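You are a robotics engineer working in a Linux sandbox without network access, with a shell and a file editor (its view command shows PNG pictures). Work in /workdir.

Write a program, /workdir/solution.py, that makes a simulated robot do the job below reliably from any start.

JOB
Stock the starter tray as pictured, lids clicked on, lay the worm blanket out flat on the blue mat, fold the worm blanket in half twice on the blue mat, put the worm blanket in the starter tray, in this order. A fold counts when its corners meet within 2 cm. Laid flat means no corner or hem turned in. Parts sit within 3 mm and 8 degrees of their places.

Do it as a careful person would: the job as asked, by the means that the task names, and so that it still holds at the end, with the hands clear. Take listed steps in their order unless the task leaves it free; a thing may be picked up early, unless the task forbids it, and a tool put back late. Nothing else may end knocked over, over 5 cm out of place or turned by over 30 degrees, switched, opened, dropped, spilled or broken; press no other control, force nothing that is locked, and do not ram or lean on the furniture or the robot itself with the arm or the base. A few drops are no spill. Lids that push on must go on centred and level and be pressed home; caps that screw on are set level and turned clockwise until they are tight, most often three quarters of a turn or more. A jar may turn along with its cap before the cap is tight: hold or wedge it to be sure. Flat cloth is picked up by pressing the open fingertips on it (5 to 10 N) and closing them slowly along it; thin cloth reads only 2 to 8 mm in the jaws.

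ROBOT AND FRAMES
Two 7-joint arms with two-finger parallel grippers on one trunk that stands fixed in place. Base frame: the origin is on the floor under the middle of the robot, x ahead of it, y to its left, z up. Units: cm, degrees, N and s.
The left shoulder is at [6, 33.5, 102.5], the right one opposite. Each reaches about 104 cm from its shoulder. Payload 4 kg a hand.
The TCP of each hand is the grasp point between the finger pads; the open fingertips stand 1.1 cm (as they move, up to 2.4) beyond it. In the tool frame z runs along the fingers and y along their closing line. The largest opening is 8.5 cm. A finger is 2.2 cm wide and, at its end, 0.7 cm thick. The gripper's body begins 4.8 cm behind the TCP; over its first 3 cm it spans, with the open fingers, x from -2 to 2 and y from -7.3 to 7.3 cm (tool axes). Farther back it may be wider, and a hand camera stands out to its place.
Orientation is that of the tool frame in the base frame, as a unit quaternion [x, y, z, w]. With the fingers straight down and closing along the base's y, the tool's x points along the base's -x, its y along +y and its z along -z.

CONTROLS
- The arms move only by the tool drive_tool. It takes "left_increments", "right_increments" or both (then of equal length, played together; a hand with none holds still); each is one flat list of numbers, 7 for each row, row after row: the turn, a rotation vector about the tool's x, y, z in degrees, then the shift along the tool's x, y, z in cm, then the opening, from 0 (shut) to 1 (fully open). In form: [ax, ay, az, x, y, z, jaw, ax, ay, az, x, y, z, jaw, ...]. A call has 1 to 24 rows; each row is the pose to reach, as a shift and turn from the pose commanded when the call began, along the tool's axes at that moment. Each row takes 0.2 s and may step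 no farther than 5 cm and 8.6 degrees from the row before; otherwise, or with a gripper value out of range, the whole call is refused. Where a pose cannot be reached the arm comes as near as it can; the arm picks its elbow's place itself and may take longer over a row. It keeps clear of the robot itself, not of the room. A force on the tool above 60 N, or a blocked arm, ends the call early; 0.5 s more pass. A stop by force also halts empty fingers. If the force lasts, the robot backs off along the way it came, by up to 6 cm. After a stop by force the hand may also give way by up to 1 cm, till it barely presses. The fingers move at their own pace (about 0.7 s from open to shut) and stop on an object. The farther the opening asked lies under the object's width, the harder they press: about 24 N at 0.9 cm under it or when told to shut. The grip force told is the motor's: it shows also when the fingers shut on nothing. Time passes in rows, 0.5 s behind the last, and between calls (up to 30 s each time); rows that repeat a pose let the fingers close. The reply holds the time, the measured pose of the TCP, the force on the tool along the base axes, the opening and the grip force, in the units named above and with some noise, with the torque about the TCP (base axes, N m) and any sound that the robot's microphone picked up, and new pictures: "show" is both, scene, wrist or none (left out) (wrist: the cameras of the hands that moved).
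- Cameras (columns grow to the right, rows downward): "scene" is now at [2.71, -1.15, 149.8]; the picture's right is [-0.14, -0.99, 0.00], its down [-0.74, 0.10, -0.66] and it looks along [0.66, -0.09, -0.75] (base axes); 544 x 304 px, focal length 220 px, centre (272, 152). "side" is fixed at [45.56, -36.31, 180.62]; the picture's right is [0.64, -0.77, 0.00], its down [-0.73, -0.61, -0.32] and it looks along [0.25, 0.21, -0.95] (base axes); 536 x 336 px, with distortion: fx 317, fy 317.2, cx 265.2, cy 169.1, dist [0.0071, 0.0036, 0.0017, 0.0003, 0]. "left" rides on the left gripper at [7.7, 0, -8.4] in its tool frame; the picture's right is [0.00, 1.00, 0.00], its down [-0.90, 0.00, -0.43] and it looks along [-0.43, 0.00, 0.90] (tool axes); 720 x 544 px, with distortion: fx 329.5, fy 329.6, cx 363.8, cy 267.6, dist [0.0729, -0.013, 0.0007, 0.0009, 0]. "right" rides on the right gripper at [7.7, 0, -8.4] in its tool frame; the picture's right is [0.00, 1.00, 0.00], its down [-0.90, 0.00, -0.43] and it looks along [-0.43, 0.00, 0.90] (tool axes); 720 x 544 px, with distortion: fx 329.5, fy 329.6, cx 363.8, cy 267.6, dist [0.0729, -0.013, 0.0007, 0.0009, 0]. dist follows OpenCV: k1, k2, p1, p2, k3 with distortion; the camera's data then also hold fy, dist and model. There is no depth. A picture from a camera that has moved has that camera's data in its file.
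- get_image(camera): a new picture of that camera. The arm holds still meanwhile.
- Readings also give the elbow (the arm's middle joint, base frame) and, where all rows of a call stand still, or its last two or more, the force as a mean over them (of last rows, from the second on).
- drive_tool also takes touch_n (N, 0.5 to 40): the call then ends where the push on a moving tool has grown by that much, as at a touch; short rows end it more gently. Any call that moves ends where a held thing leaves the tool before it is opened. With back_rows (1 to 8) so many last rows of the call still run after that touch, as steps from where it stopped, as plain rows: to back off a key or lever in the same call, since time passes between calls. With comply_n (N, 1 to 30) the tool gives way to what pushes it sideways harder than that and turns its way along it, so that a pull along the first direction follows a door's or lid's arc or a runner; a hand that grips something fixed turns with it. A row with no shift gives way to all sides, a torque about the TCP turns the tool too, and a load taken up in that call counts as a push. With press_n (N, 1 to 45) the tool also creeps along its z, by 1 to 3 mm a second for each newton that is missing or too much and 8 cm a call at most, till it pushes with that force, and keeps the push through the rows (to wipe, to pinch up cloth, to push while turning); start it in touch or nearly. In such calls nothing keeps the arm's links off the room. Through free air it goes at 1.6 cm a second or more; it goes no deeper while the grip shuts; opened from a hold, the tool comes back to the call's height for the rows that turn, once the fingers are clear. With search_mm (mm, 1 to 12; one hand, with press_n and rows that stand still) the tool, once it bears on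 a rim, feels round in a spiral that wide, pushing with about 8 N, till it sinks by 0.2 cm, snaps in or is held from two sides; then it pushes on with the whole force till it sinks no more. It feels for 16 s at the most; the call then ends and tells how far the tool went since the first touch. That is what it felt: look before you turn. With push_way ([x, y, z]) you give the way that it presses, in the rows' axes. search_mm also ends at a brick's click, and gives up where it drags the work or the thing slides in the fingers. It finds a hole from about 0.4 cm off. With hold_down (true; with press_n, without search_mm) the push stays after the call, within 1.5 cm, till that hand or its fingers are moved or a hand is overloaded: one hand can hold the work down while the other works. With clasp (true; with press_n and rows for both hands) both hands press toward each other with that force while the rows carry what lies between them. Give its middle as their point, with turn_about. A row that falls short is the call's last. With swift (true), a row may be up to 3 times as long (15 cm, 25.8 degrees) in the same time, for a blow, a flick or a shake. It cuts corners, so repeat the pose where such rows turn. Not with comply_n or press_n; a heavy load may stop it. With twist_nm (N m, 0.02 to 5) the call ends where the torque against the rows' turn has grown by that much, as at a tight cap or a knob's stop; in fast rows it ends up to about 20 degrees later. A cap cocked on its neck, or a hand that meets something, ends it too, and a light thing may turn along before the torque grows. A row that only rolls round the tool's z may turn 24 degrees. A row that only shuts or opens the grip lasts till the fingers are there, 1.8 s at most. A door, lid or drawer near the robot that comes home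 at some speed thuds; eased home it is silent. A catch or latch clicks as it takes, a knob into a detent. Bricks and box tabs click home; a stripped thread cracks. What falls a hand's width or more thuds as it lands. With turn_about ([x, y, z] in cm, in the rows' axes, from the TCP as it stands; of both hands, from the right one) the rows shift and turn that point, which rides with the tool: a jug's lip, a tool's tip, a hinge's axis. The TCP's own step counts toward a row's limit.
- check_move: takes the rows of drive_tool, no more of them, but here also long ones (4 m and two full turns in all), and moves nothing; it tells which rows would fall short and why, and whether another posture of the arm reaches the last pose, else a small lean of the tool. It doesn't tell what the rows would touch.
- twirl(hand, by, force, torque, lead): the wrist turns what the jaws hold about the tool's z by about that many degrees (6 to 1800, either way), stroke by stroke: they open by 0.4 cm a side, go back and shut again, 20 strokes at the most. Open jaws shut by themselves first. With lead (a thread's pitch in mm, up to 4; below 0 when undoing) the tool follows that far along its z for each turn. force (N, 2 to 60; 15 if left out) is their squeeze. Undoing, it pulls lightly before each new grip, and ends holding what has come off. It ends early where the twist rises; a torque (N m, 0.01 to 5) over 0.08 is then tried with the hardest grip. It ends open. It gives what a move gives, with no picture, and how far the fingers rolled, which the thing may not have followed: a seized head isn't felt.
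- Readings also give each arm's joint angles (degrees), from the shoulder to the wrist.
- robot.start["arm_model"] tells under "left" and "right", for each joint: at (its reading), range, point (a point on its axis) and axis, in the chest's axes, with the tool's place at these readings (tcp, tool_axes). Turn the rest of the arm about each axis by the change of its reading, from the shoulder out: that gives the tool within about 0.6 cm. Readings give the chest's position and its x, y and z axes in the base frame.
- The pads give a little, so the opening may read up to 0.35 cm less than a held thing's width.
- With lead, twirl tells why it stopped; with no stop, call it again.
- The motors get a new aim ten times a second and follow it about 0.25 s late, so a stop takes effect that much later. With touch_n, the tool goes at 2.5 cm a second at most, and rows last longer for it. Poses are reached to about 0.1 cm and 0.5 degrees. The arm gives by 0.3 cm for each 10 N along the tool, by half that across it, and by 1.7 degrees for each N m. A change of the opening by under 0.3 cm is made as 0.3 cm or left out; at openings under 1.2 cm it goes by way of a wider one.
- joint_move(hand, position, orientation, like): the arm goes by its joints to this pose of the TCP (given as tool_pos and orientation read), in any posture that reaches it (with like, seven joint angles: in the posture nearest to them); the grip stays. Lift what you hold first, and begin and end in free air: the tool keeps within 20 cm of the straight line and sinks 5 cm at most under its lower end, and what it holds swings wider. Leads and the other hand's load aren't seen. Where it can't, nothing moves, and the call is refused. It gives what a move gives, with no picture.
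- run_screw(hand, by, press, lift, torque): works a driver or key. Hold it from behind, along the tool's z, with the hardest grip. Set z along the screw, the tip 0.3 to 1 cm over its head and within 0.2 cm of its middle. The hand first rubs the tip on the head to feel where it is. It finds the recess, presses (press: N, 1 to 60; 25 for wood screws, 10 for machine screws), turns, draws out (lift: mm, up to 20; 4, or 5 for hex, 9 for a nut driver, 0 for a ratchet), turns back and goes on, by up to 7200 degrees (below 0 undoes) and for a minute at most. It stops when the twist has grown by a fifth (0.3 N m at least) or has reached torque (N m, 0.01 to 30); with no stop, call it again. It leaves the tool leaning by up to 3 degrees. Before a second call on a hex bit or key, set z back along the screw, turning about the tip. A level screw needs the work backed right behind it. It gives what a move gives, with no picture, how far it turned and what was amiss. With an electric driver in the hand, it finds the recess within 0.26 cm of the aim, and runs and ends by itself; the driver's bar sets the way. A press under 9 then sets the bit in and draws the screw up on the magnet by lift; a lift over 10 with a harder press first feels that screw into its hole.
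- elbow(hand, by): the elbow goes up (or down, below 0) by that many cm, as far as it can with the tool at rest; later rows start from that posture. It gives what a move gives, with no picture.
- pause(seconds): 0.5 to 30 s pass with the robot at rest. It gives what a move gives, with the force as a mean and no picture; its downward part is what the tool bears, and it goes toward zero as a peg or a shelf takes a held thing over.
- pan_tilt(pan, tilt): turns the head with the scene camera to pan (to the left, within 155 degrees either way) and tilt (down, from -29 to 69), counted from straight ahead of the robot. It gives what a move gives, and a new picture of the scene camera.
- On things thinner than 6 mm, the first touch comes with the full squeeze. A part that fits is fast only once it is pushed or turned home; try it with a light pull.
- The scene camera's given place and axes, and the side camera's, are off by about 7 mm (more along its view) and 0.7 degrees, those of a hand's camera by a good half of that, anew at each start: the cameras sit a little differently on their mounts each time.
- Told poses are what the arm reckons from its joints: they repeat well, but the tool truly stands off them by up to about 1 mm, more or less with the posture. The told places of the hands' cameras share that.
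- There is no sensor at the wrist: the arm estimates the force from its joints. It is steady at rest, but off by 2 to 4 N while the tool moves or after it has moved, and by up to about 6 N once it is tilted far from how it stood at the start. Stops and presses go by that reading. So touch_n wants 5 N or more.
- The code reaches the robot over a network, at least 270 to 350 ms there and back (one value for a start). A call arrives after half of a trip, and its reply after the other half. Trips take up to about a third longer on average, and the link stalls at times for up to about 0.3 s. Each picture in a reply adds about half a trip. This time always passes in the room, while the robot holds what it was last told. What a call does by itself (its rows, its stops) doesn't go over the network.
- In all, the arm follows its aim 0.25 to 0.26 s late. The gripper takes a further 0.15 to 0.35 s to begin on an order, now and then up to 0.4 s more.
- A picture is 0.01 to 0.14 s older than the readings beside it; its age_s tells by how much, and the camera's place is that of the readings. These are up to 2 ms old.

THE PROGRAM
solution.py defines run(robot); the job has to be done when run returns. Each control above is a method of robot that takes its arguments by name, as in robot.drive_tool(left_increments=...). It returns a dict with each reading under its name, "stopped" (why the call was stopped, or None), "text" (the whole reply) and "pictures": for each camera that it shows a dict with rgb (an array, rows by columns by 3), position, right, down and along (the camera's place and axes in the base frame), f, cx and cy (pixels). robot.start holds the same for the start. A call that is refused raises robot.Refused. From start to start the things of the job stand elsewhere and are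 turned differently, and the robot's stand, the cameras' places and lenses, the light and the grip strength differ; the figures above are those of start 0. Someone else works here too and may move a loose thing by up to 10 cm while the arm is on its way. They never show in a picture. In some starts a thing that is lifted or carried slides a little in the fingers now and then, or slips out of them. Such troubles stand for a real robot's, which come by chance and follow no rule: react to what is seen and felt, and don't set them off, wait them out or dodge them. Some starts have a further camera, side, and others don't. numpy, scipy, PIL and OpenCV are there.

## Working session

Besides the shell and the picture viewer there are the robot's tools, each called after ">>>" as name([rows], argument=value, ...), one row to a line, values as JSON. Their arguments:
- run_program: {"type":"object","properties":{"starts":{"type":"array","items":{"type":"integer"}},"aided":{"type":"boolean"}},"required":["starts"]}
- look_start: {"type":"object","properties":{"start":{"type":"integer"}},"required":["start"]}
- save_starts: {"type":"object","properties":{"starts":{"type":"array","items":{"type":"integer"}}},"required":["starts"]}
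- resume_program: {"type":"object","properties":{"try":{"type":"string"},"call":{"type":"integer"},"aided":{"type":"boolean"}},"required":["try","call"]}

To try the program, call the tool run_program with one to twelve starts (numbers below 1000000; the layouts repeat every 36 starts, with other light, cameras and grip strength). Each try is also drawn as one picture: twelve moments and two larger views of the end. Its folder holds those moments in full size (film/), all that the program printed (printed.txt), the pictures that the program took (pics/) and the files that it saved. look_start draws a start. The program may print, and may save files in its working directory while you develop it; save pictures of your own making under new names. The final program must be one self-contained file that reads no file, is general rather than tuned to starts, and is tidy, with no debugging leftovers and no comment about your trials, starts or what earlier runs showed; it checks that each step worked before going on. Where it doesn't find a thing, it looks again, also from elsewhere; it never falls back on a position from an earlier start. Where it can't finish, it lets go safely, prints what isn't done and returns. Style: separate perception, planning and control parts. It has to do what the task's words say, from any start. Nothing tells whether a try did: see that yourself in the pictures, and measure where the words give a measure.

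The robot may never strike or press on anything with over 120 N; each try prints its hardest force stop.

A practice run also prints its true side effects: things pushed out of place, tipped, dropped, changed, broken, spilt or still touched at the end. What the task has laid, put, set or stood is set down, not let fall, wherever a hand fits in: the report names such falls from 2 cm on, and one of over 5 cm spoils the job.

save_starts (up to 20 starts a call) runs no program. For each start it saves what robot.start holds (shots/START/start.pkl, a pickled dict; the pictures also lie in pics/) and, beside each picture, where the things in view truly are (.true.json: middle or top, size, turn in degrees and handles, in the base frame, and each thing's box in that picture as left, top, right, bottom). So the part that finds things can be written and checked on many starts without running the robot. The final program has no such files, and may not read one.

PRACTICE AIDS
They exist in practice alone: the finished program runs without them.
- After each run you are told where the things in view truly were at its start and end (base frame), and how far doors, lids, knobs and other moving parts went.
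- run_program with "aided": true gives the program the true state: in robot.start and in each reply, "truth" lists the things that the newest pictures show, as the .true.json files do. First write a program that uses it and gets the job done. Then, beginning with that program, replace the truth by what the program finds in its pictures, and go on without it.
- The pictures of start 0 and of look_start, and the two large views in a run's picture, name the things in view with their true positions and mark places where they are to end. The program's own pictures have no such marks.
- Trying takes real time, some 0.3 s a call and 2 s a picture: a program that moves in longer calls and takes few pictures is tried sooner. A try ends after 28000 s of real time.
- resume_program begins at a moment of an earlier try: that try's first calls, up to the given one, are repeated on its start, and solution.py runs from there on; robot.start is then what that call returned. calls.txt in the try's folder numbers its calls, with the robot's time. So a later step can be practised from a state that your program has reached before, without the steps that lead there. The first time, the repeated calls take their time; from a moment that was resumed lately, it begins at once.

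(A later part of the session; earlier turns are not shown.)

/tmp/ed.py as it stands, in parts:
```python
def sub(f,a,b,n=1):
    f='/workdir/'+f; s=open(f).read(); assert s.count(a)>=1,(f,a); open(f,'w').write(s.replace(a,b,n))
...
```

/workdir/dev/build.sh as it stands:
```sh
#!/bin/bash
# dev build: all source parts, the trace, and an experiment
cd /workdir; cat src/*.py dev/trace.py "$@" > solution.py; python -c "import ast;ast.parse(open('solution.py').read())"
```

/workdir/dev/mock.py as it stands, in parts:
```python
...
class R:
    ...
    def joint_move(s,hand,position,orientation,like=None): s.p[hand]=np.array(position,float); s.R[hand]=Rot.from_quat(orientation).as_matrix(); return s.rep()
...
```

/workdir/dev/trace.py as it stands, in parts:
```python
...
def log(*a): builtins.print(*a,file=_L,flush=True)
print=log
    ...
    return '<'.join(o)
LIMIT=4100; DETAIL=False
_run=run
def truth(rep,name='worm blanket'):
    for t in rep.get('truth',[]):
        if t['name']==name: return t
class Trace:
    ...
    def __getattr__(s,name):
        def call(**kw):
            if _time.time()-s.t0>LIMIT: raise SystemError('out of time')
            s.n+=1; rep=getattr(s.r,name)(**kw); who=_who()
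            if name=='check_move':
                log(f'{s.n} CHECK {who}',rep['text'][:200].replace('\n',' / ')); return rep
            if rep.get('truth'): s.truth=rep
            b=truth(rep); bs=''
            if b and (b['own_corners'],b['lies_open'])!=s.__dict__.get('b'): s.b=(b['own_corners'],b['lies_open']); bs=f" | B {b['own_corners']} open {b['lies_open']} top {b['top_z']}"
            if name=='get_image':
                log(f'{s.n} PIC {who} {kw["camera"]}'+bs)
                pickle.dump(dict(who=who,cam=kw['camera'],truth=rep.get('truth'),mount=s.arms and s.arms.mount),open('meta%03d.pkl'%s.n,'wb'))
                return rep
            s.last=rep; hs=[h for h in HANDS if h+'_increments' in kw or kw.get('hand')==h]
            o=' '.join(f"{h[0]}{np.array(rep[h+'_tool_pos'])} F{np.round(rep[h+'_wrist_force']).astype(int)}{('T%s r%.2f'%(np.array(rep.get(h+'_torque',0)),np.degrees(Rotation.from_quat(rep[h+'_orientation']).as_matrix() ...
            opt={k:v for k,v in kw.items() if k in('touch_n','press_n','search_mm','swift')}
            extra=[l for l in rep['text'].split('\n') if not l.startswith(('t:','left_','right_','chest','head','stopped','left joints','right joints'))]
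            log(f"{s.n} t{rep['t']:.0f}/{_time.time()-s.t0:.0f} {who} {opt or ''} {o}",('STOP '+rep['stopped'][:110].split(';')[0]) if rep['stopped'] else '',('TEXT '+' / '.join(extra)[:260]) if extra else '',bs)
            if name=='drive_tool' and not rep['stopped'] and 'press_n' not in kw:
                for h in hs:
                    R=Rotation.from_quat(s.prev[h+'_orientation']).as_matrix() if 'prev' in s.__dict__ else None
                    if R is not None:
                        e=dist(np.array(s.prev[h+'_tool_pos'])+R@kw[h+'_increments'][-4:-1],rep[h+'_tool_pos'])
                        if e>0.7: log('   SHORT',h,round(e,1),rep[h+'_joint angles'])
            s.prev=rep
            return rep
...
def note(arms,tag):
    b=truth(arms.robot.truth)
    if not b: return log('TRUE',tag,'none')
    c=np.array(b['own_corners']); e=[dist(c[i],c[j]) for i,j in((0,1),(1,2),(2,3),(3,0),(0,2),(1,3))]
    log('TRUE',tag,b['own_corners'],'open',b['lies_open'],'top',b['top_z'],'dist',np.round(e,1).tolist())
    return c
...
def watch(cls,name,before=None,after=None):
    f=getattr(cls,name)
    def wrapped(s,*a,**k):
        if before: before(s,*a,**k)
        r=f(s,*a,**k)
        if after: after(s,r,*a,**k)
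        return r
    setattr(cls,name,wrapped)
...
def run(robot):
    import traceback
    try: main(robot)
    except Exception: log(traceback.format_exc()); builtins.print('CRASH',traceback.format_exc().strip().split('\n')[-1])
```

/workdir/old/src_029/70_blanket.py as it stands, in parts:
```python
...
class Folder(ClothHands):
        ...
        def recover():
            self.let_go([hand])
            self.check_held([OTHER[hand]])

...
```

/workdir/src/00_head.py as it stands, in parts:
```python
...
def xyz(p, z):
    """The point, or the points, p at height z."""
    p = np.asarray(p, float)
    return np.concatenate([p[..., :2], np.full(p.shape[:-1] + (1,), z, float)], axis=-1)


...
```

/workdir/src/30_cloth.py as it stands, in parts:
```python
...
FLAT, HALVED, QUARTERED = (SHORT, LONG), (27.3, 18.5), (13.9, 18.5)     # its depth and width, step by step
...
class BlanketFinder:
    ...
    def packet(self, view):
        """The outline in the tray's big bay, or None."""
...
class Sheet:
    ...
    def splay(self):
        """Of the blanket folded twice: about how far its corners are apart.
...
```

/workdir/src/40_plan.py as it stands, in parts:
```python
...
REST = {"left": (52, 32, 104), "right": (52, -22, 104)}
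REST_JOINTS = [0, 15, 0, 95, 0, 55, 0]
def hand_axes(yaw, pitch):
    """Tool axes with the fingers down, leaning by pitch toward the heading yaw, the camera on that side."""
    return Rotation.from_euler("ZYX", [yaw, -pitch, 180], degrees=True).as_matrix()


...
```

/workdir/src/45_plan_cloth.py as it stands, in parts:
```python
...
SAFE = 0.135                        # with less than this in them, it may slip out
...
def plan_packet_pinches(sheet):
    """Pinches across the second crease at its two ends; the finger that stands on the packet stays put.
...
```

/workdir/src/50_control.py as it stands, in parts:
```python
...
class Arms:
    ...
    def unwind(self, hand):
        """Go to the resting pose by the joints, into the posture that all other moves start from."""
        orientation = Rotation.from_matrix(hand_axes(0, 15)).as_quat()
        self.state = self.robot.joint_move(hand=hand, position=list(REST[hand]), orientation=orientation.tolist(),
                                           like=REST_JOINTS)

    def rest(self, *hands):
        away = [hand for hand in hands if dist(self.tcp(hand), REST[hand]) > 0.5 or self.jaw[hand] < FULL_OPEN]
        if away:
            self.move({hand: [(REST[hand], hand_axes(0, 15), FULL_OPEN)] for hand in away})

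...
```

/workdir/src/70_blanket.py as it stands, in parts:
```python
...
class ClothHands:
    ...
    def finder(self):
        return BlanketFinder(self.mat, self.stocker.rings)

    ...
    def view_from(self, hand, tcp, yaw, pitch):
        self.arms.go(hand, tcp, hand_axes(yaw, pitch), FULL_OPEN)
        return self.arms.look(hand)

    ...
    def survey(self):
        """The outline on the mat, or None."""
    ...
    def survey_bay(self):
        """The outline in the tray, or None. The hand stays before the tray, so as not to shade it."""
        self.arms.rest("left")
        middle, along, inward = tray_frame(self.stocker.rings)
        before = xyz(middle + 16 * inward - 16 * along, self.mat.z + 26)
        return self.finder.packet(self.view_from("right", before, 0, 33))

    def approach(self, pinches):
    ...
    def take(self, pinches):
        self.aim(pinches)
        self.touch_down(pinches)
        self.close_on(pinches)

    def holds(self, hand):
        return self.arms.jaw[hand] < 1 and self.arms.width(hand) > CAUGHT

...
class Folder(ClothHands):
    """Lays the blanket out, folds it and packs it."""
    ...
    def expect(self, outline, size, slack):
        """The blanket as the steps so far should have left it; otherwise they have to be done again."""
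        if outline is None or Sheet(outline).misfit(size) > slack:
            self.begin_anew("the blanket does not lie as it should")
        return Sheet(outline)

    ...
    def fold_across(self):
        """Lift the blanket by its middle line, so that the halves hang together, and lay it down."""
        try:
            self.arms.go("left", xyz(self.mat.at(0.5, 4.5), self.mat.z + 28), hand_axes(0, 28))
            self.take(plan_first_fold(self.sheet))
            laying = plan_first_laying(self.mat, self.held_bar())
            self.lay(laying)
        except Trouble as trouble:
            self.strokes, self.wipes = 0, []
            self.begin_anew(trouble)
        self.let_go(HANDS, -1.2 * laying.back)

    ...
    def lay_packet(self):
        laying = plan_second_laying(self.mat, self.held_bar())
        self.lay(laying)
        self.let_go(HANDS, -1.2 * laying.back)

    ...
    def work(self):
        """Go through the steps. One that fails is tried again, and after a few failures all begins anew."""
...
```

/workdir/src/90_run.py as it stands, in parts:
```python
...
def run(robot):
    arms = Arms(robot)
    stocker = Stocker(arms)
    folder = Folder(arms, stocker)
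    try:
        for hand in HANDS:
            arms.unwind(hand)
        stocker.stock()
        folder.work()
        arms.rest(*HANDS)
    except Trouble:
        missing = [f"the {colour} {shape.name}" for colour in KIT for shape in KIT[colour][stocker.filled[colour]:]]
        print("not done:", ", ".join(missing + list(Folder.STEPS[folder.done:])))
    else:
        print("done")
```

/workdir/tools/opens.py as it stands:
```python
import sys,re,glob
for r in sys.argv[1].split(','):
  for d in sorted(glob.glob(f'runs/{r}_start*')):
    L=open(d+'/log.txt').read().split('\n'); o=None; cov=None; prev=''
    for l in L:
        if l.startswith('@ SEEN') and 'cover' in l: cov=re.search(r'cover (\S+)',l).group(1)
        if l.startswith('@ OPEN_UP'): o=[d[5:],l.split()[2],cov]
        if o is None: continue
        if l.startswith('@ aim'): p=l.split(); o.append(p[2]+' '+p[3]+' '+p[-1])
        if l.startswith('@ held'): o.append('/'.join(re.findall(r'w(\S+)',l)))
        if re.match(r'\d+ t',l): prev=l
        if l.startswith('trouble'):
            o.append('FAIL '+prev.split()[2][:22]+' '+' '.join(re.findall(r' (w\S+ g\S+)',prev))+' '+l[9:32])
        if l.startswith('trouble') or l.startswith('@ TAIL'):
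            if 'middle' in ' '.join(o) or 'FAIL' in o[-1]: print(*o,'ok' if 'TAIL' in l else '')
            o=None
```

```bash
cd /workdir; cat > exp/v36.py <<'E'
def main(robot):
    left=[0]
    def arm(s): left[0]=2
    watch(Folder,'fold_again',before=arm)
    def forced(s):
        while left[0]:
            left[0]-=1
            sh=s.expect(s.survey(),QUARTERED,2.4)
            if sh.splay()>3.8: return
            log('@ RELAY'); s.take(plan_packet_pinches(sh)); s.lay_packet()
    watch(Folder,'neat_packet',before=forced)
    t=Trace(robot); _run(t); note(t.arms,'END')
    while t.folder.done==4 and 'mock' not in __import__('os').getcwd():
        t.folder.done=t.folder.openings=t.folder.body=0; t.folder.work(); log('done'); note(t.arms,'END')
E
sed -i 's/^LIMIT=4100/LIMIT=4500/' dev/trace.py; dev/build.sh exp/v36.py; timeout 500 python dev/mock.py heap,tail,skew,near,near,near,near,near,near,flat,f1,f2,f2,f2,bay 2>&1 | tail -5; grep -E "^@ (STOCKED|OPEN|SPREAD|FOLD|PACK|RELAY|BACK)|trouble|done|Error|SEEN" /tmp/mock/log.txt | cut -c1-120 | tail -22
```

```text
@ SEEN t11 cover 0.180 len [18.8, 16.1, 16.4, 13.9] skew 3.5 gap [10.8, 22.9] mis [23.3, 10.9, 10.3] splay 11.16 at [66.
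@ OPEN_UP t11 call 13
@ SEEN t77 cover 0.840 len [24.8, 34.3, 25.7, 35.7] skew 0.6 gap [7.2, 7.2] mis [6.9, 17.2, 17.2] splay 34.79 at [68.5, 
@ SPREAD t77 call 39 1
@ SEEN t116 cover 0.930 len [25.3, 35.3, 26.9, 36.9] skew 2.3 gap [0.1, 2.8] mis [1.9, 18.4, 18.4] splay 36.84 at [69.8,
@ SEEN t130 cover 0.930 len [25.3, 35.3, 26.9, 36.9] skew 2.3 gap [0.1, 2.8] mis [1.9, 18.4, 18.4] splay 36.83 at [69.8,
@ SEEN t146 cover 0.930 len [25.3, 35.3, 26.9, 36.9] skew 2.3 gap [0.1, 2.9] mis [1.9, 18.4, 18.4] splay 36.84 at [69.8,
@ SEEN t160 cover 0.929 len [25.3, 35.3, 26.9, 36.9] skew 2.3 gap [0.1, 2.9] mis [1.9, 18.4, 18.4] splay 36.83 at [69.8,
@ SEEN t175 cover 0.930 len [25.3, 35.3, 26.9, 36.9] skew 2.3 gap [0.1, 2.8] mis [1.9, 18.4, 18.4] splay 36.84 at [69.8,
@ SEEN t191 cover 0.930 len [25.3, 35.3, 26.9, 36.9] skew 2.3 gap [0.1, 2.8] mis [1.9, 18.4, 18.4] splay 36.83 at [69.8,
@ SEEN t205 cover 0.981 len [26.9, 36.9, 26.9, 36.9] skew 0.0 gap [0.1, 0.4] mis [0.3, 18.4, 18.4] splay 39.00 at [69.3,
@ FOLD_ACROSS t205 call 96
@ FOLD_AGAIN t232 call 108
@ SEEN t236 cover 0.484 len [26.9, 18.2, 26.9, 18.2] skew 0.0 gap [0.1, 19.4] mis [19.0, 0.4, 13.0] splay 27.40 at [68.6
@ PACK t283 call 132
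@ SEEN t293 cover 0.237 len [13.2, 18.2, 13.2, 18.2] skew 0.0 gap [0.1, 20.4] mis [19.0, 14.1, 0.7] splay 0.00 at [65.3,
@ RELAY
@ SEEN t328 cover 0.237 len [13.2, 18.2, 13.2, 18.2] skew 0.0 gap [0.1, 20.4] mis [19.0, 14.1, 0.7] splay 0.00 at [65.3,
@ RELAY
@ SEEN t363 cover 0.237 len [13.2, 18.2, 13.2, 18.2] skew 0.0 gap [0.1, 20.4] mis [19.0, 14.1, 0.7] splay 0.00 at [65.3,
@ SEEN t401 cover 0.232 len [13.0, 18.1, 13.0, 18.0] skew 0.1 gap [0.2, 20.7] mis [19.2, 14.3, 0.9] splay 0.00 at [77.8,
done
```

```bash
cd /workdir; grep -hE "^[A-Za-z.]*(Error|Exception)" runs/03[0145]*/log.txt | sort | uniq -c; sed -n '19,$p' src/60_stock.py
```

```text
     36 SystemError: out of time
class Stocker:
    """Puts the containers in their rings and the lids on them, with the right hand."""

    TRAY_VIEWS = (((66, -28, 104), 0, 20), ((66, -40, 100), 0, 25), ((66, -10, 104), 20, 25))
    RING_VIEWS = (((-2, 1, 15), 0, 20), ((-5, -4, 15), 55, 20), ((-5, 5, 15), -55, 25), ((-5, 3, 19), 0, 42))
    CONTAINER_VIEWS = (((68, -28, 97), 0, 0), ((65, -38, 98), -30, 0), ((64, -8, 98), 30, 8),
                       ((46, -25, 100), 0, 28), ((50, -2, 100), 30, 30), ((62, -30, 104), 0, 40))
    LID_VIEWS = (((56, -28, 100), 0, 20), ((58, -6, 102), 20, 25), ((70, -30, 102), 0, 25)) + CONTAINER_VIEWS

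    def __init__(self, arms):
        self.arms = arms
        self.table = TABLE_NEAR
        self.rings = {}
        self.filled = {colour: 0 for colour in KIT}     # parts in place at each ring
        self.tried = set()

    def view_from(self, tcp, yaw, pitch, jaw=None):
        self.arms.go("right", tcp, hand_axes(yaw, pitch), jaw)
        return self.arms.look("right")

    def find_tray(self):
        """Find the rings, and by them the table's height and the seat of the right camera."""
        for spot in self.TRAY_VIEWS:
            views = [self.view_from(*spot, FULL_OPEN)]
            rings = find_rings(views[0], self.table + TRAY_FLOOR, WORK_AREA)
            if rings is None:
                continue
            middle = np.mean(list(rings.values()), axis=0)
            views += [self.view_from(middle + shift, yaw, pitch) for shift, yaw, pitch in self.RING_VIEWS]
            seated = seat_camera(views, rings)
            if seated:
                self.arms.mount["right"], self.rings = seated
                self.table = self.rings["red"][2] - TRAY_FLOOR
                return
        raise Trouble("the tray's rings were not found")

    def follow_tray(self):
        """Find the tray again, by its rings and by what stands in them."""
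        for spot in self.TRAY_VIEWS:
            view, seen = self.view_from(*spot, FULL_OPEN), {}
            for colour, ring in self.rings.items():
                level = self.filled[colour] - 1
                shape, up = (KIT[colour][level], seat_height(colour, level)) if level >= 0 else (RING, 0)
                foot, score = sweep(view, shape, colour, ring[2] + up, np.repeat(ring[:2], 2) + [-11, 11, -11, 11])
                if score > 0.15:
                    seen[colour] = foot - up * UP
            rings = refit(self.rings, seen)
            if rings:
                self.rings = rings
                return
        raise Trouble("the tray was not found again")

    def seated_parts(self):
        return [(ring, 2.0, KIT[colour][0].height + 0.6) for colour, ring in self.rings.items() if self.filled[colour]]

    def floor(self, places):
        """Height of what a loose part rests on at these places."""
        middle, along, inward = tray_frame(self.rings)
        inside = (np.abs((places - middle - 13.3 * inward) @ np.array([along, inward]).T) < (10.75, 16.5)).all(axis=-1)
        return self.table + TRAY_FLOOR * inside

    def find_parts(self, colour, level):
        """Foot of the wanted loose part, and the other loose parts of its kind as obstacles."""
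        loose = [c for c in KIT if self.filled[c] == level]
        found = {}
        for count, spot in enumerate(self.LID_VIEWS if level else self.CONTAINER_VIEWS):
            view = self.view_from(*spot, FULL_OPEN)
            for c in loose:
                foot, score = sweep(view, KIT[c][level], c, self.table, WORK_AREA)
                if score > max((0.33, 0.5)[level], found.get(c, (None, 0))[1]):
                    found[c] = foot, score
            if colour in found and (len(found) == len(loose) or count >= 3):
                others = [(found[c][0], KIT[c][level].radius, KIT[c][level].height) for c in found if c != colour]
                return xyz(found[colour][0], self.floor(found[colour][0][:2])), others
        raise Trouble(f"the {colour} {KIT[colour][level].name} was not found")

    def survey_loose(self, colour, level):
        """The part however it lies, or None; also the free spots near the table's front, and the obstacles."""
        views = [self.view_from(*spot, FULL_OPEN) for spot in self.LID_VIEWS[:6]]
        parts = {}
        for view, c, k in product(views, KIT, (0, 1)):
            if k >= self.filled[c] and ((c, k) not in parts or parts[c, k].score < 0.75):
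                part = sweep_part(view, KIT[c][k], c, self.floor, WORK_AREA)
                if part and part.score > (parts[c, k].score if (c, k) in parts else 0.4):
                    parts[c, k] = part
        wanted = parts.pop((colour, level), None)
        places = grid(np.arange(WORK_AREA[0], 68.0), np.arange(WORK_AREA[2], 20.0))
        table, mat, blanket = bare_ground(views, places, self.table)
        obstacles = ([part.obstacle() for part in parts.values()] + self.seated_parts() + posts(self.rings, self.table)
                     + [(xyz(p, self.table), 1, 7) for p in places[blanket & (self.floor(places) == self.table)][::2]])
        spots = [xyz(spot, z) for bare, z in ((table, self.table), (mat & (colour != "blue"), self.table + MAT_THICK))
                 for spot in places[::2, ::2][binary_erosion(bare, np.ones((7, 7)))[::2, ::2]]
                 if all(dist(spot, p[:2]) > r + 4 for p, r, _ in obstacles)]
        middle, along, inward = tray_frame(self.rings)
        return wanted, sorted(spots, key=lambda spot: dist(spot[:2], middle + 16 * inward - 21 * along))[:12], obstacles

    def study(self, colour, part):
        """Look at the part from close by, from above and toward either end."""
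        along = part.top if part.lying else np.array([0, 1, 0])
        views = [self.view_from(part.middle + [-4, 0, 11] + 7 * k * along, 0, 25, FULL_OPEN) for k in (0, 1, -1)]
        return study_part(views, colour, part, self.floor)

    def shift_part(self, part, first, last, middle):
        """Take the part by the first grip and set it down at middle by the last one."""
        arms, high = self.arms, self.table + 16
        start, end = first.tcp(part.middle), last.tcp(middle)
        arms.move({"right": [(xyz(start, high), first.axes, first.opening), (start + 2 * UP, None, None)]})
        if arms.go("right", start, step=0.5, touch_n=8):
            arms.rise(["right"], 0.3)
        arms.go("right", jaw=2 * part.shape.radius - 1.1, hold=2)
        self.check_held(part.shape)
        arms.move({"right": [(xyz(start, high), None, None),
                             (xyz((start + end) / 2, high), hand_axes((first.yaw + last.yaw) / 2, 20), None),
                             (xyz(end, high), last.axes, None), (end + 1.5 * UP, None, None)]}, step=2.5, hold=1)
        arms.go("right", end - 0.3 * UP, step=0.3, touch_n=6)
        arms.go("right", jaw=last.opening, least_rows=3, hold=3)
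        arms.move({"right": [(xyz(end, high), None, None), (xyz(end, high + 8), hand_axes(0, 15), None)]}, step=3)
        arms.unwind("right")

    def stand_up(self, colour, level):
        """Put a part that has fallen over back on its foot."""
        part, spots, obstacles = self.survey_loose(colour, level)
        part, name = part and self.study(colour, part), f"the {colour} {KIT[colour][level].name}"
        for _ in range(6):
            if part is None or part.top[2] > 0.5:
                return
            plans = (plan for plan in plan_righting(part, spots, obstacles)[:12] if self.arms.can_move({"right": [
                (grip.tcp(at), grip.axes, grip.opening) for grip, at in zip(plan, (part.middle, plan[2]))]}))
            first, last, middle = next(plans, (None, None, None))
            if first is None:
                break
            self.shift_part(part, first, last, middle)
            part = replace(part, middle=middle, top=last.axes @ first.axes.T @ part.top)
            seen = self.study(colour, part)
            if seen is None and part.top[2] < 0.5:
                break
            part = seen
        raise Trouble(f"{name} could not be put back on its foot")

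    def take(self, colour, level):
        """Grip the part. Returns the grip, the part's foot and the obstacles about it."""
        arms, shape = self.arms, KIT[colour][level]
        foot, others = self.find_parts(colour, level)
        obstacles = others + self.seated_parts() + posts(self.rings, self.table)
        grip = plan_grip(shape, foot, self.rings[colour], obstacles)
        hover = grip.tcp(foot) + max(shape.height - grip.offset[2] + 4.0, 4.0) * UP
        arms.move({"right": [(xyz(hover, self.table + 16), grip.axes, grip.opening), (hover, None, None)]})
        view = arms.look("right")
        foot, seen = pin_down(view, shape, foot)
        if seen < 0.45 and paint_score(view, shape, colour, foot) < 0.85:
            raise Trouble(f"the {colour} {shape.name} is no longer where it was seen")
        arms.go("right", xyz(grip.tcp(foot), hover[2]))
        if arms.go("right", grip.tcp(foot), step=0.5, touch_n=8):
            if arms.tcp("right")[2] > grip.tcp(foot)[2] + 0.5:
                raise Trouble("the fingers met something on their way down")
            arms.rise(["right"], 0.5)
        arms.go("right", jaw=2 * shape.radius - 1.1, hold=2)
        self.check_held(shape)
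        held, seen = pin_down(arms.look("right"), shape, foot, 0.4)
        return grip, held if seen > 0.35 else foot, obstacles

    def holds(self, shape):
        return abs(self.arms.width("right") - 2 * shape.radius + 0.1) < 0.4

    def check_held(self, shape):
        if not self.holds(shape):
            raise Trouble(f"the {shape.name} is not in the fingers")

    def sight_seat(self, view, colour, level):
        """Foot of the empty ring, or of the container in it; the tray may have shifted."""
        shape = (RING, KIT[colour][0])[level]
        guess = self.rings[colour]
        if not level:
            guess, score = best_of(lambda p: match(view, RING, colour, p), box(guess, (2, 2, 0), 0.15))
        foot, seen = pin_down(view, shape, guess, (0.2, 1.0)[level])
        if seen < 0.45 or (not level and score < 0.3):
            return None
        self.rings = {c: ring + foot - self.rings[colour] for c, ring in self.rings.items()}
        return foot

    def bring(self, colour, level):
        """Bring one part to its place and leave it there; failing that, set it back."""
        arms, shape = self.arms, KIT[colour][level]
        grip, foot, obstacles = self.take(colour, level)
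        in_hand = arms.axes("right").T @ (foot - arms.tcp("right"))
        upright = turn(UP, -grip.yaw) @ arms.axes("right")
        seat_up, rim_up = seat_height(colour, level), (RING.height, LID_DEPTH)[level]
        seat = self.rings[colour] + seat_up * UP
        high = carry_height(foot, seat + [-4, 0, 0], obstacles + [(seat, 2.0, rim_up + 1)])
        try:
            for _ in range(4):
                arms.rise(["right"], high - (arms.tcp("right") + arms.axes("right") @ in_hand)[2], step=2.5)
                arms.go("right", xyz(self.rings[colour] + [-4, 0, 0], high) - upright @ in_hand, upright, step=2.5)
                self.check_held(shape)
                view = arms.look("right")
                base = self.sight_seat(view, colour, level)
                held = sag(view, shape, arms.tcp("right") + arms.axes("right") @ in_hand)
                in_hand = arms.axes("right").T @ (held - arms.tcp("right"))
                if base is not None and self.seat_part(base + seat_up * UP - upright @ in_hand, rim_up, level):
                    return self.let_go(shape)
            raise Trouble(f"the {colour} {shape.name} would not go home")
        except Trouble:
            if self.holds(shape):
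                self.set_back(grip, foot, high, in_hand)
            raise

    def seat_part(self, home, rim_up, level):
        """Lower the held part till the TCP is at home; a lid is also pressed on. Tells whether it got there."""
        arms, snaps = self.arms, self.arms.snaps

        def short():
            return arms.tcp("right")[2] - home[2]

        arms.move({"right": [(xyz(home, arms.tcp("right")[2]), None, None), (home + (rim_up + 0.7) * UP, None, None)]},
                  step=2.5, hold=1)
        arms.go("right", home - 0.7 * UP, step=0.4, touch_n=7)
        if short() > 0.45:
            arms.press_down(["right"], 8, 4)
        if short() > 0.55:
            arms.press_down(["right"], 10, 3, search_mm=4)
        if level and short() < 0.7:
            arms.press_down(["right"], 24, 6)
            arms.press_down(["right"], 2, 6)
        return short() < 0.55 or arms.snaps > snaps

    def let_go(self, shape):
        self.arms.go("right", jaw=2 * shape.radius + 1.0, hold=2)
        self.arms.rise(["right"], 7, step=2)

    def set_back(self, grip, foot, high, in_hand):
        """Put the held part down where it came from."""
        arms = self.arms
        down = foot - grip.axes @ in_hand
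        over = down + (high - foot[2]) * UP
        arms.move({"right": [(xyz(arms.tcp("right"), over[2]), None, None), (over, grip.axes, None),
                             (down + 1.5 * UP, None, None)]}, step=2.5)
        arms.go("right", down - 0.3 * UP, step=0.4, touch_n=6)
        arms.go("right", jaw=grip.opening, hold=2)

    def seen_in_place(self, colour, level):
        """Look from the side whether the part stands at its place."""
        shape, place = KIT[colour][level], self.rings[colour] + seat_height(colour, level) * UP
        height = max(place[2] + shape.height + 5.5, self.table + 13)
        for shift, yaw in (((-4, 9), -20), ((-12, 3), 0)):
            view = self.view_from(xyz(place[:2] + shift, height), yaw, 25, FULL_OPEN)
            foot, seen = pin_down(view, shape, place)
            if dist(foot, place) < 0.9 and seen * paint_score(view, shape, colour, foot) > 0.235:
                self.rings[colour] = xyz(foot, self.rings[colour][2])
                return True
        return False

    def click_lid(self, colour):
        """Push a lid that lies on its container home with the shut fingertips."""
        arms, snaps = self.arms, self.arms.snaps
        top = self.rings[colour] + (seat_height(colour, 1) + KIT[colour][1].height) * UP
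        arms.move({"right": [toe_pose("right", top + up * UP, 0, 10, 0) for up in (7, 1.2)]}, step=2.5, hold=2)
        arms.press_down(["right"], 32, 12)
        arms.press_down(["right"], 4, 6)
        proud = arms.toe("right")[2] - top[2]
        arms.rise(["right"], 6)
        if arms.snaps == snaps and proud > 0.15:
            raise Trouble(f"the {colour} lid did not click on")

    def install(self, colour, level):
        snaps, tried = self.arms.snaps, (colour, level) in self.tried
        self.tried.add((colour, level))
        if tried:
            self.follow_tray()
        if not (tried and self.seen_in_place(colour, level)):
            if tried:
                self.stand_up(colour, level)
            self.bring(colour, level)
            if not self.seen_in_place(colour, level):
                raise Trouble(f"the {colour} {KIT[colour][level].name} is not seen in its place")
        if level and self.arms.snaps == snaps:
            self.click_lid(colour)
        self.filled[colour] = level + 1

    def back_off(self):
        """After trouble: open the fingers and lift the hand clear."""
        self.arms.go("right", jaw=max(self.arms.jaw["right"], self.arms.width("right") + 1.0), hold=2)
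        self.arms.go("right", xyz(self.arms.tcp("right"), max(self.arms.tcp("right")[2], self.table + 16)), step=3)

    def stock(self):
        attempt(self.find_tray, 2, self.back_off)
        for level in (0, 1):
            for colour in sorted(KIT, key=lambda c: -self.rings[c][0]):
                attempt(lambda: self.install(colour, level), 6, self.back_off)
```

```bash
cd /workdir; cat src/00_head.py; sed -n '1,30p' src/50_control.py
```

```text
"""Stock the starter tray, then lay out, fold twice and pack the worm blanket.

Parts of this file: geometry, perception (pictures in, places out), planning (places in,
poses out), control (poses in, robot calls out) and the job's steps.
Units are cm, degrees and N; places are in the robot's base frame.
"""
from dataclasses import dataclass, replace
from itertools import combinations, permutations, product

import cv2
import numpy as np
from scipy.ndimage import binary_erosion, binary_fill_holes, distance_transform_edt, map_coordinates
from scipy.optimize import least_squares
from scipy.spatial import ConvexHull
from scipy.spatial.transform import Rotation

# ======================================================================== geometry

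UP = np.array([0.0, 0.0, 1.0])
HANDS = ("left", "right")
SIDE = {"left": 1, "right": -1}
OTHER = {"left": "right", "right": "left"}


def unit(v):
    v = np.asarray(v, float)
    return v / np.maximum(np.linalg.norm(v, axis=-1, keepdims=True), 1e-9)


def dist(a, b):
    return np.linalg.norm(np.asarray(a, float) - np.asarray(b, float), axis=-1)


def heading(v):
    return np.degrees(np.arctan2(v[1], v[0]))


def way(angle):
    return np.array([np.cos(np.radians(angle)), np.sin(np.radians(angle))])


def wrap(angle, period=360):
    return (angle + period / 2) % period - period / 2


def square(v):
    """v turned a quarter to the left."""
    return np.array([-v[1], v[0]])


def cross2(a, b):
    return a[..., 0] * b[..., 1] - a[..., 1] * b[..., 0]


def xyz(p, z):
    """The point, or the points, p at height z."""
    p = np.asarray(p, float)
    return np.concatenate([p[..., :2], np.full(p.shape[:-1] + (1,), z, float)], axis=-1)


def turn(axis, angle):
    return Rotation.from_rotvec(np.radians(angle) * unit(axis)).as_matrix()


def ramp(x, low, high):
    """0 at low, 1 at high, linear in between."""
    return np.clip((x - low) / (high - low), 0, 1)


def grid(xs, ys):
    return np.stack(np.meshgrid(xs, ys, indexing="ij"), axis=-1)

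# ======================================================================== control

MOST_ROWS = 24          # in one call


class Trouble(Exception):
    """A step did not go as planned; it may be tried again."""


def rows_between(starts, goals, step, least_rows, most_turn=7.5):
    """Evenly spaced rows, each with a pose for every hand, from starts up to goals."""
    shifts = {hand: np.subtract(goals[hand][0], starts[hand][0]) for hand in goals}
    spins = {hand: Rotation.from_matrix(starts[hand][1].T @ goals[hand][1]).as_rotvec(degrees=True) for hand in goals}
    count = int(np.ceil(max(least_rows, *(np.linalg.norm(shift) / step for shift in shifts.values()),
                            *(np.linalg.norm(spin) / most_turn for spin in spins.values()))))
    return [{hand: (p + t * shifts[hand], axes @ Rotation.from_rotvec(t * spins[hand], degrees=True).as_matrix(),
                    jaw + t * (goals[hand][2] - jaw)) for hand, (p, axes, jaw) in starts.items()}
            for t in np.arange(1, count + 1) / count]


class Arms:
    """Straight-line moves and pictures. A pose is (TCP, tool axes, opening in cm); None keeps a value."""

    def __init__(self, robot):
        self.robot = robot
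        self.state = robot.start
        self.jaw = {hand: min(FULL_OPEN, self.width(hand)) for hand in HANDS}
        self.mount = {hand: np.zeros(6) for hand in HANDS}
        self.cast = {}
        self.snaps = 0
```

```bash
cd /workdir; cat > /tmp/e2.py <<'E'
exec(open('/tmp/ed.py').read())
sub(K,'''    """A step did not go as planned; it may be tried again."""

''','''    """A step did not go as planned; it may be tried again."""


FAULTS = (Trouble, ArithmeticError, IndexError, RuntimeError, ValueError)   # a senseless picture can upset the sums

''')
sub(K,'''        orientation = Rotation.from_matrix(hand_axes(0, 15)).as_quat()
        self.state = self.robot.joint_move(hand=hand, position=list(REST[hand]), orientation=orientation.tolist(),
                                           like=REST_JOINTS)
''','''        orientation = Rotation.from_matrix(hand_axes(0, 15)).as_quat().tolist()
        try:
            self.state = self.robot.joint_move(hand=hand, position=list(REST[hand]), orientation=orientation,
                                               like=REST_JOINTS)
        except self.robot.Refused:
            self.rest(hand)
''')
sub(S,"""        except Trouble as trouble:
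            print("trouble:", trouble)
            recover()""","""        except FAULTS as trouble:
            print("trouble:", trouble)
            recover()""")
sub(S,"""        except Trouble:
            if self.holds(shape):""","""        except FAULTS:
            if self.holds(shape):""")
sub(B,"""            except Trouble as trouble:
                print("trouble:", trouble)
                failures""","""            except FAULTS as trouble:
                print("trouble:", trouble)
                failures""")
sub(B,'''        before = xyz(middle + 16 * inward - 16 * along, self.mat.z + 26)
        return self.finder.packet(self.view_from("right", before, 0, 33))
''','''        for aside, before, up in ((16, 16, 26), (21, 20, 30)):
            view = self.view_from("right", xyz(middle + aside * inward - before * along, self.mat.z + up), 0, 33)
            outline = self.finder.packet(view)
            if outline:
                return outline
        return None
''')
R='src/90_run.py'
sub(R,"    except Trouble:\n","    except Exception as trouble:\n")
sub(R,'''        print("not done:", ", ".join(missing + list(Folder.STEPS[folder.done:])))''','''        print(f"gave up ({trouble}); not done:", ", ".join(missing + list(Folder.STEPS[folder.done:])))''')
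sub('dev/trace.py',"raise SystemError('out of time')","raise TimeUp('out of time')")
sub('dev/trace.py',"_run=run\n","_run=run\nclass TimeUp(BaseException): pass\n")
sub('dev/trace.py',"    except Exception: log(","    except (Exception,TimeUp): log(")
E
python /tmp/e2.py; dev/build.sh exp/v36.py; timeout 500 python dev/mock.py heap,tail,skew,near,near,near,near,near,near,flat,f1,f2,f2,f2,bay 2>&1 | tail -5; grep -E "^@ (STOCKED|OPEN|SPREAD|FOLD|PACK|RELAY|BACK)|trouble|done|Error|gave" /tmp/mock/log.txt | cut -c1-120 | tail -12
```

```text
@ OPEN_UP t11 call 13
@ SPREAD t77 call 39 1
@ FOLD_ACROSS t205 call 96
@ FOLD_AGAIN t232 call 108
@ PACK t283 call 132
@ RELAY
@ RELAY
done
```

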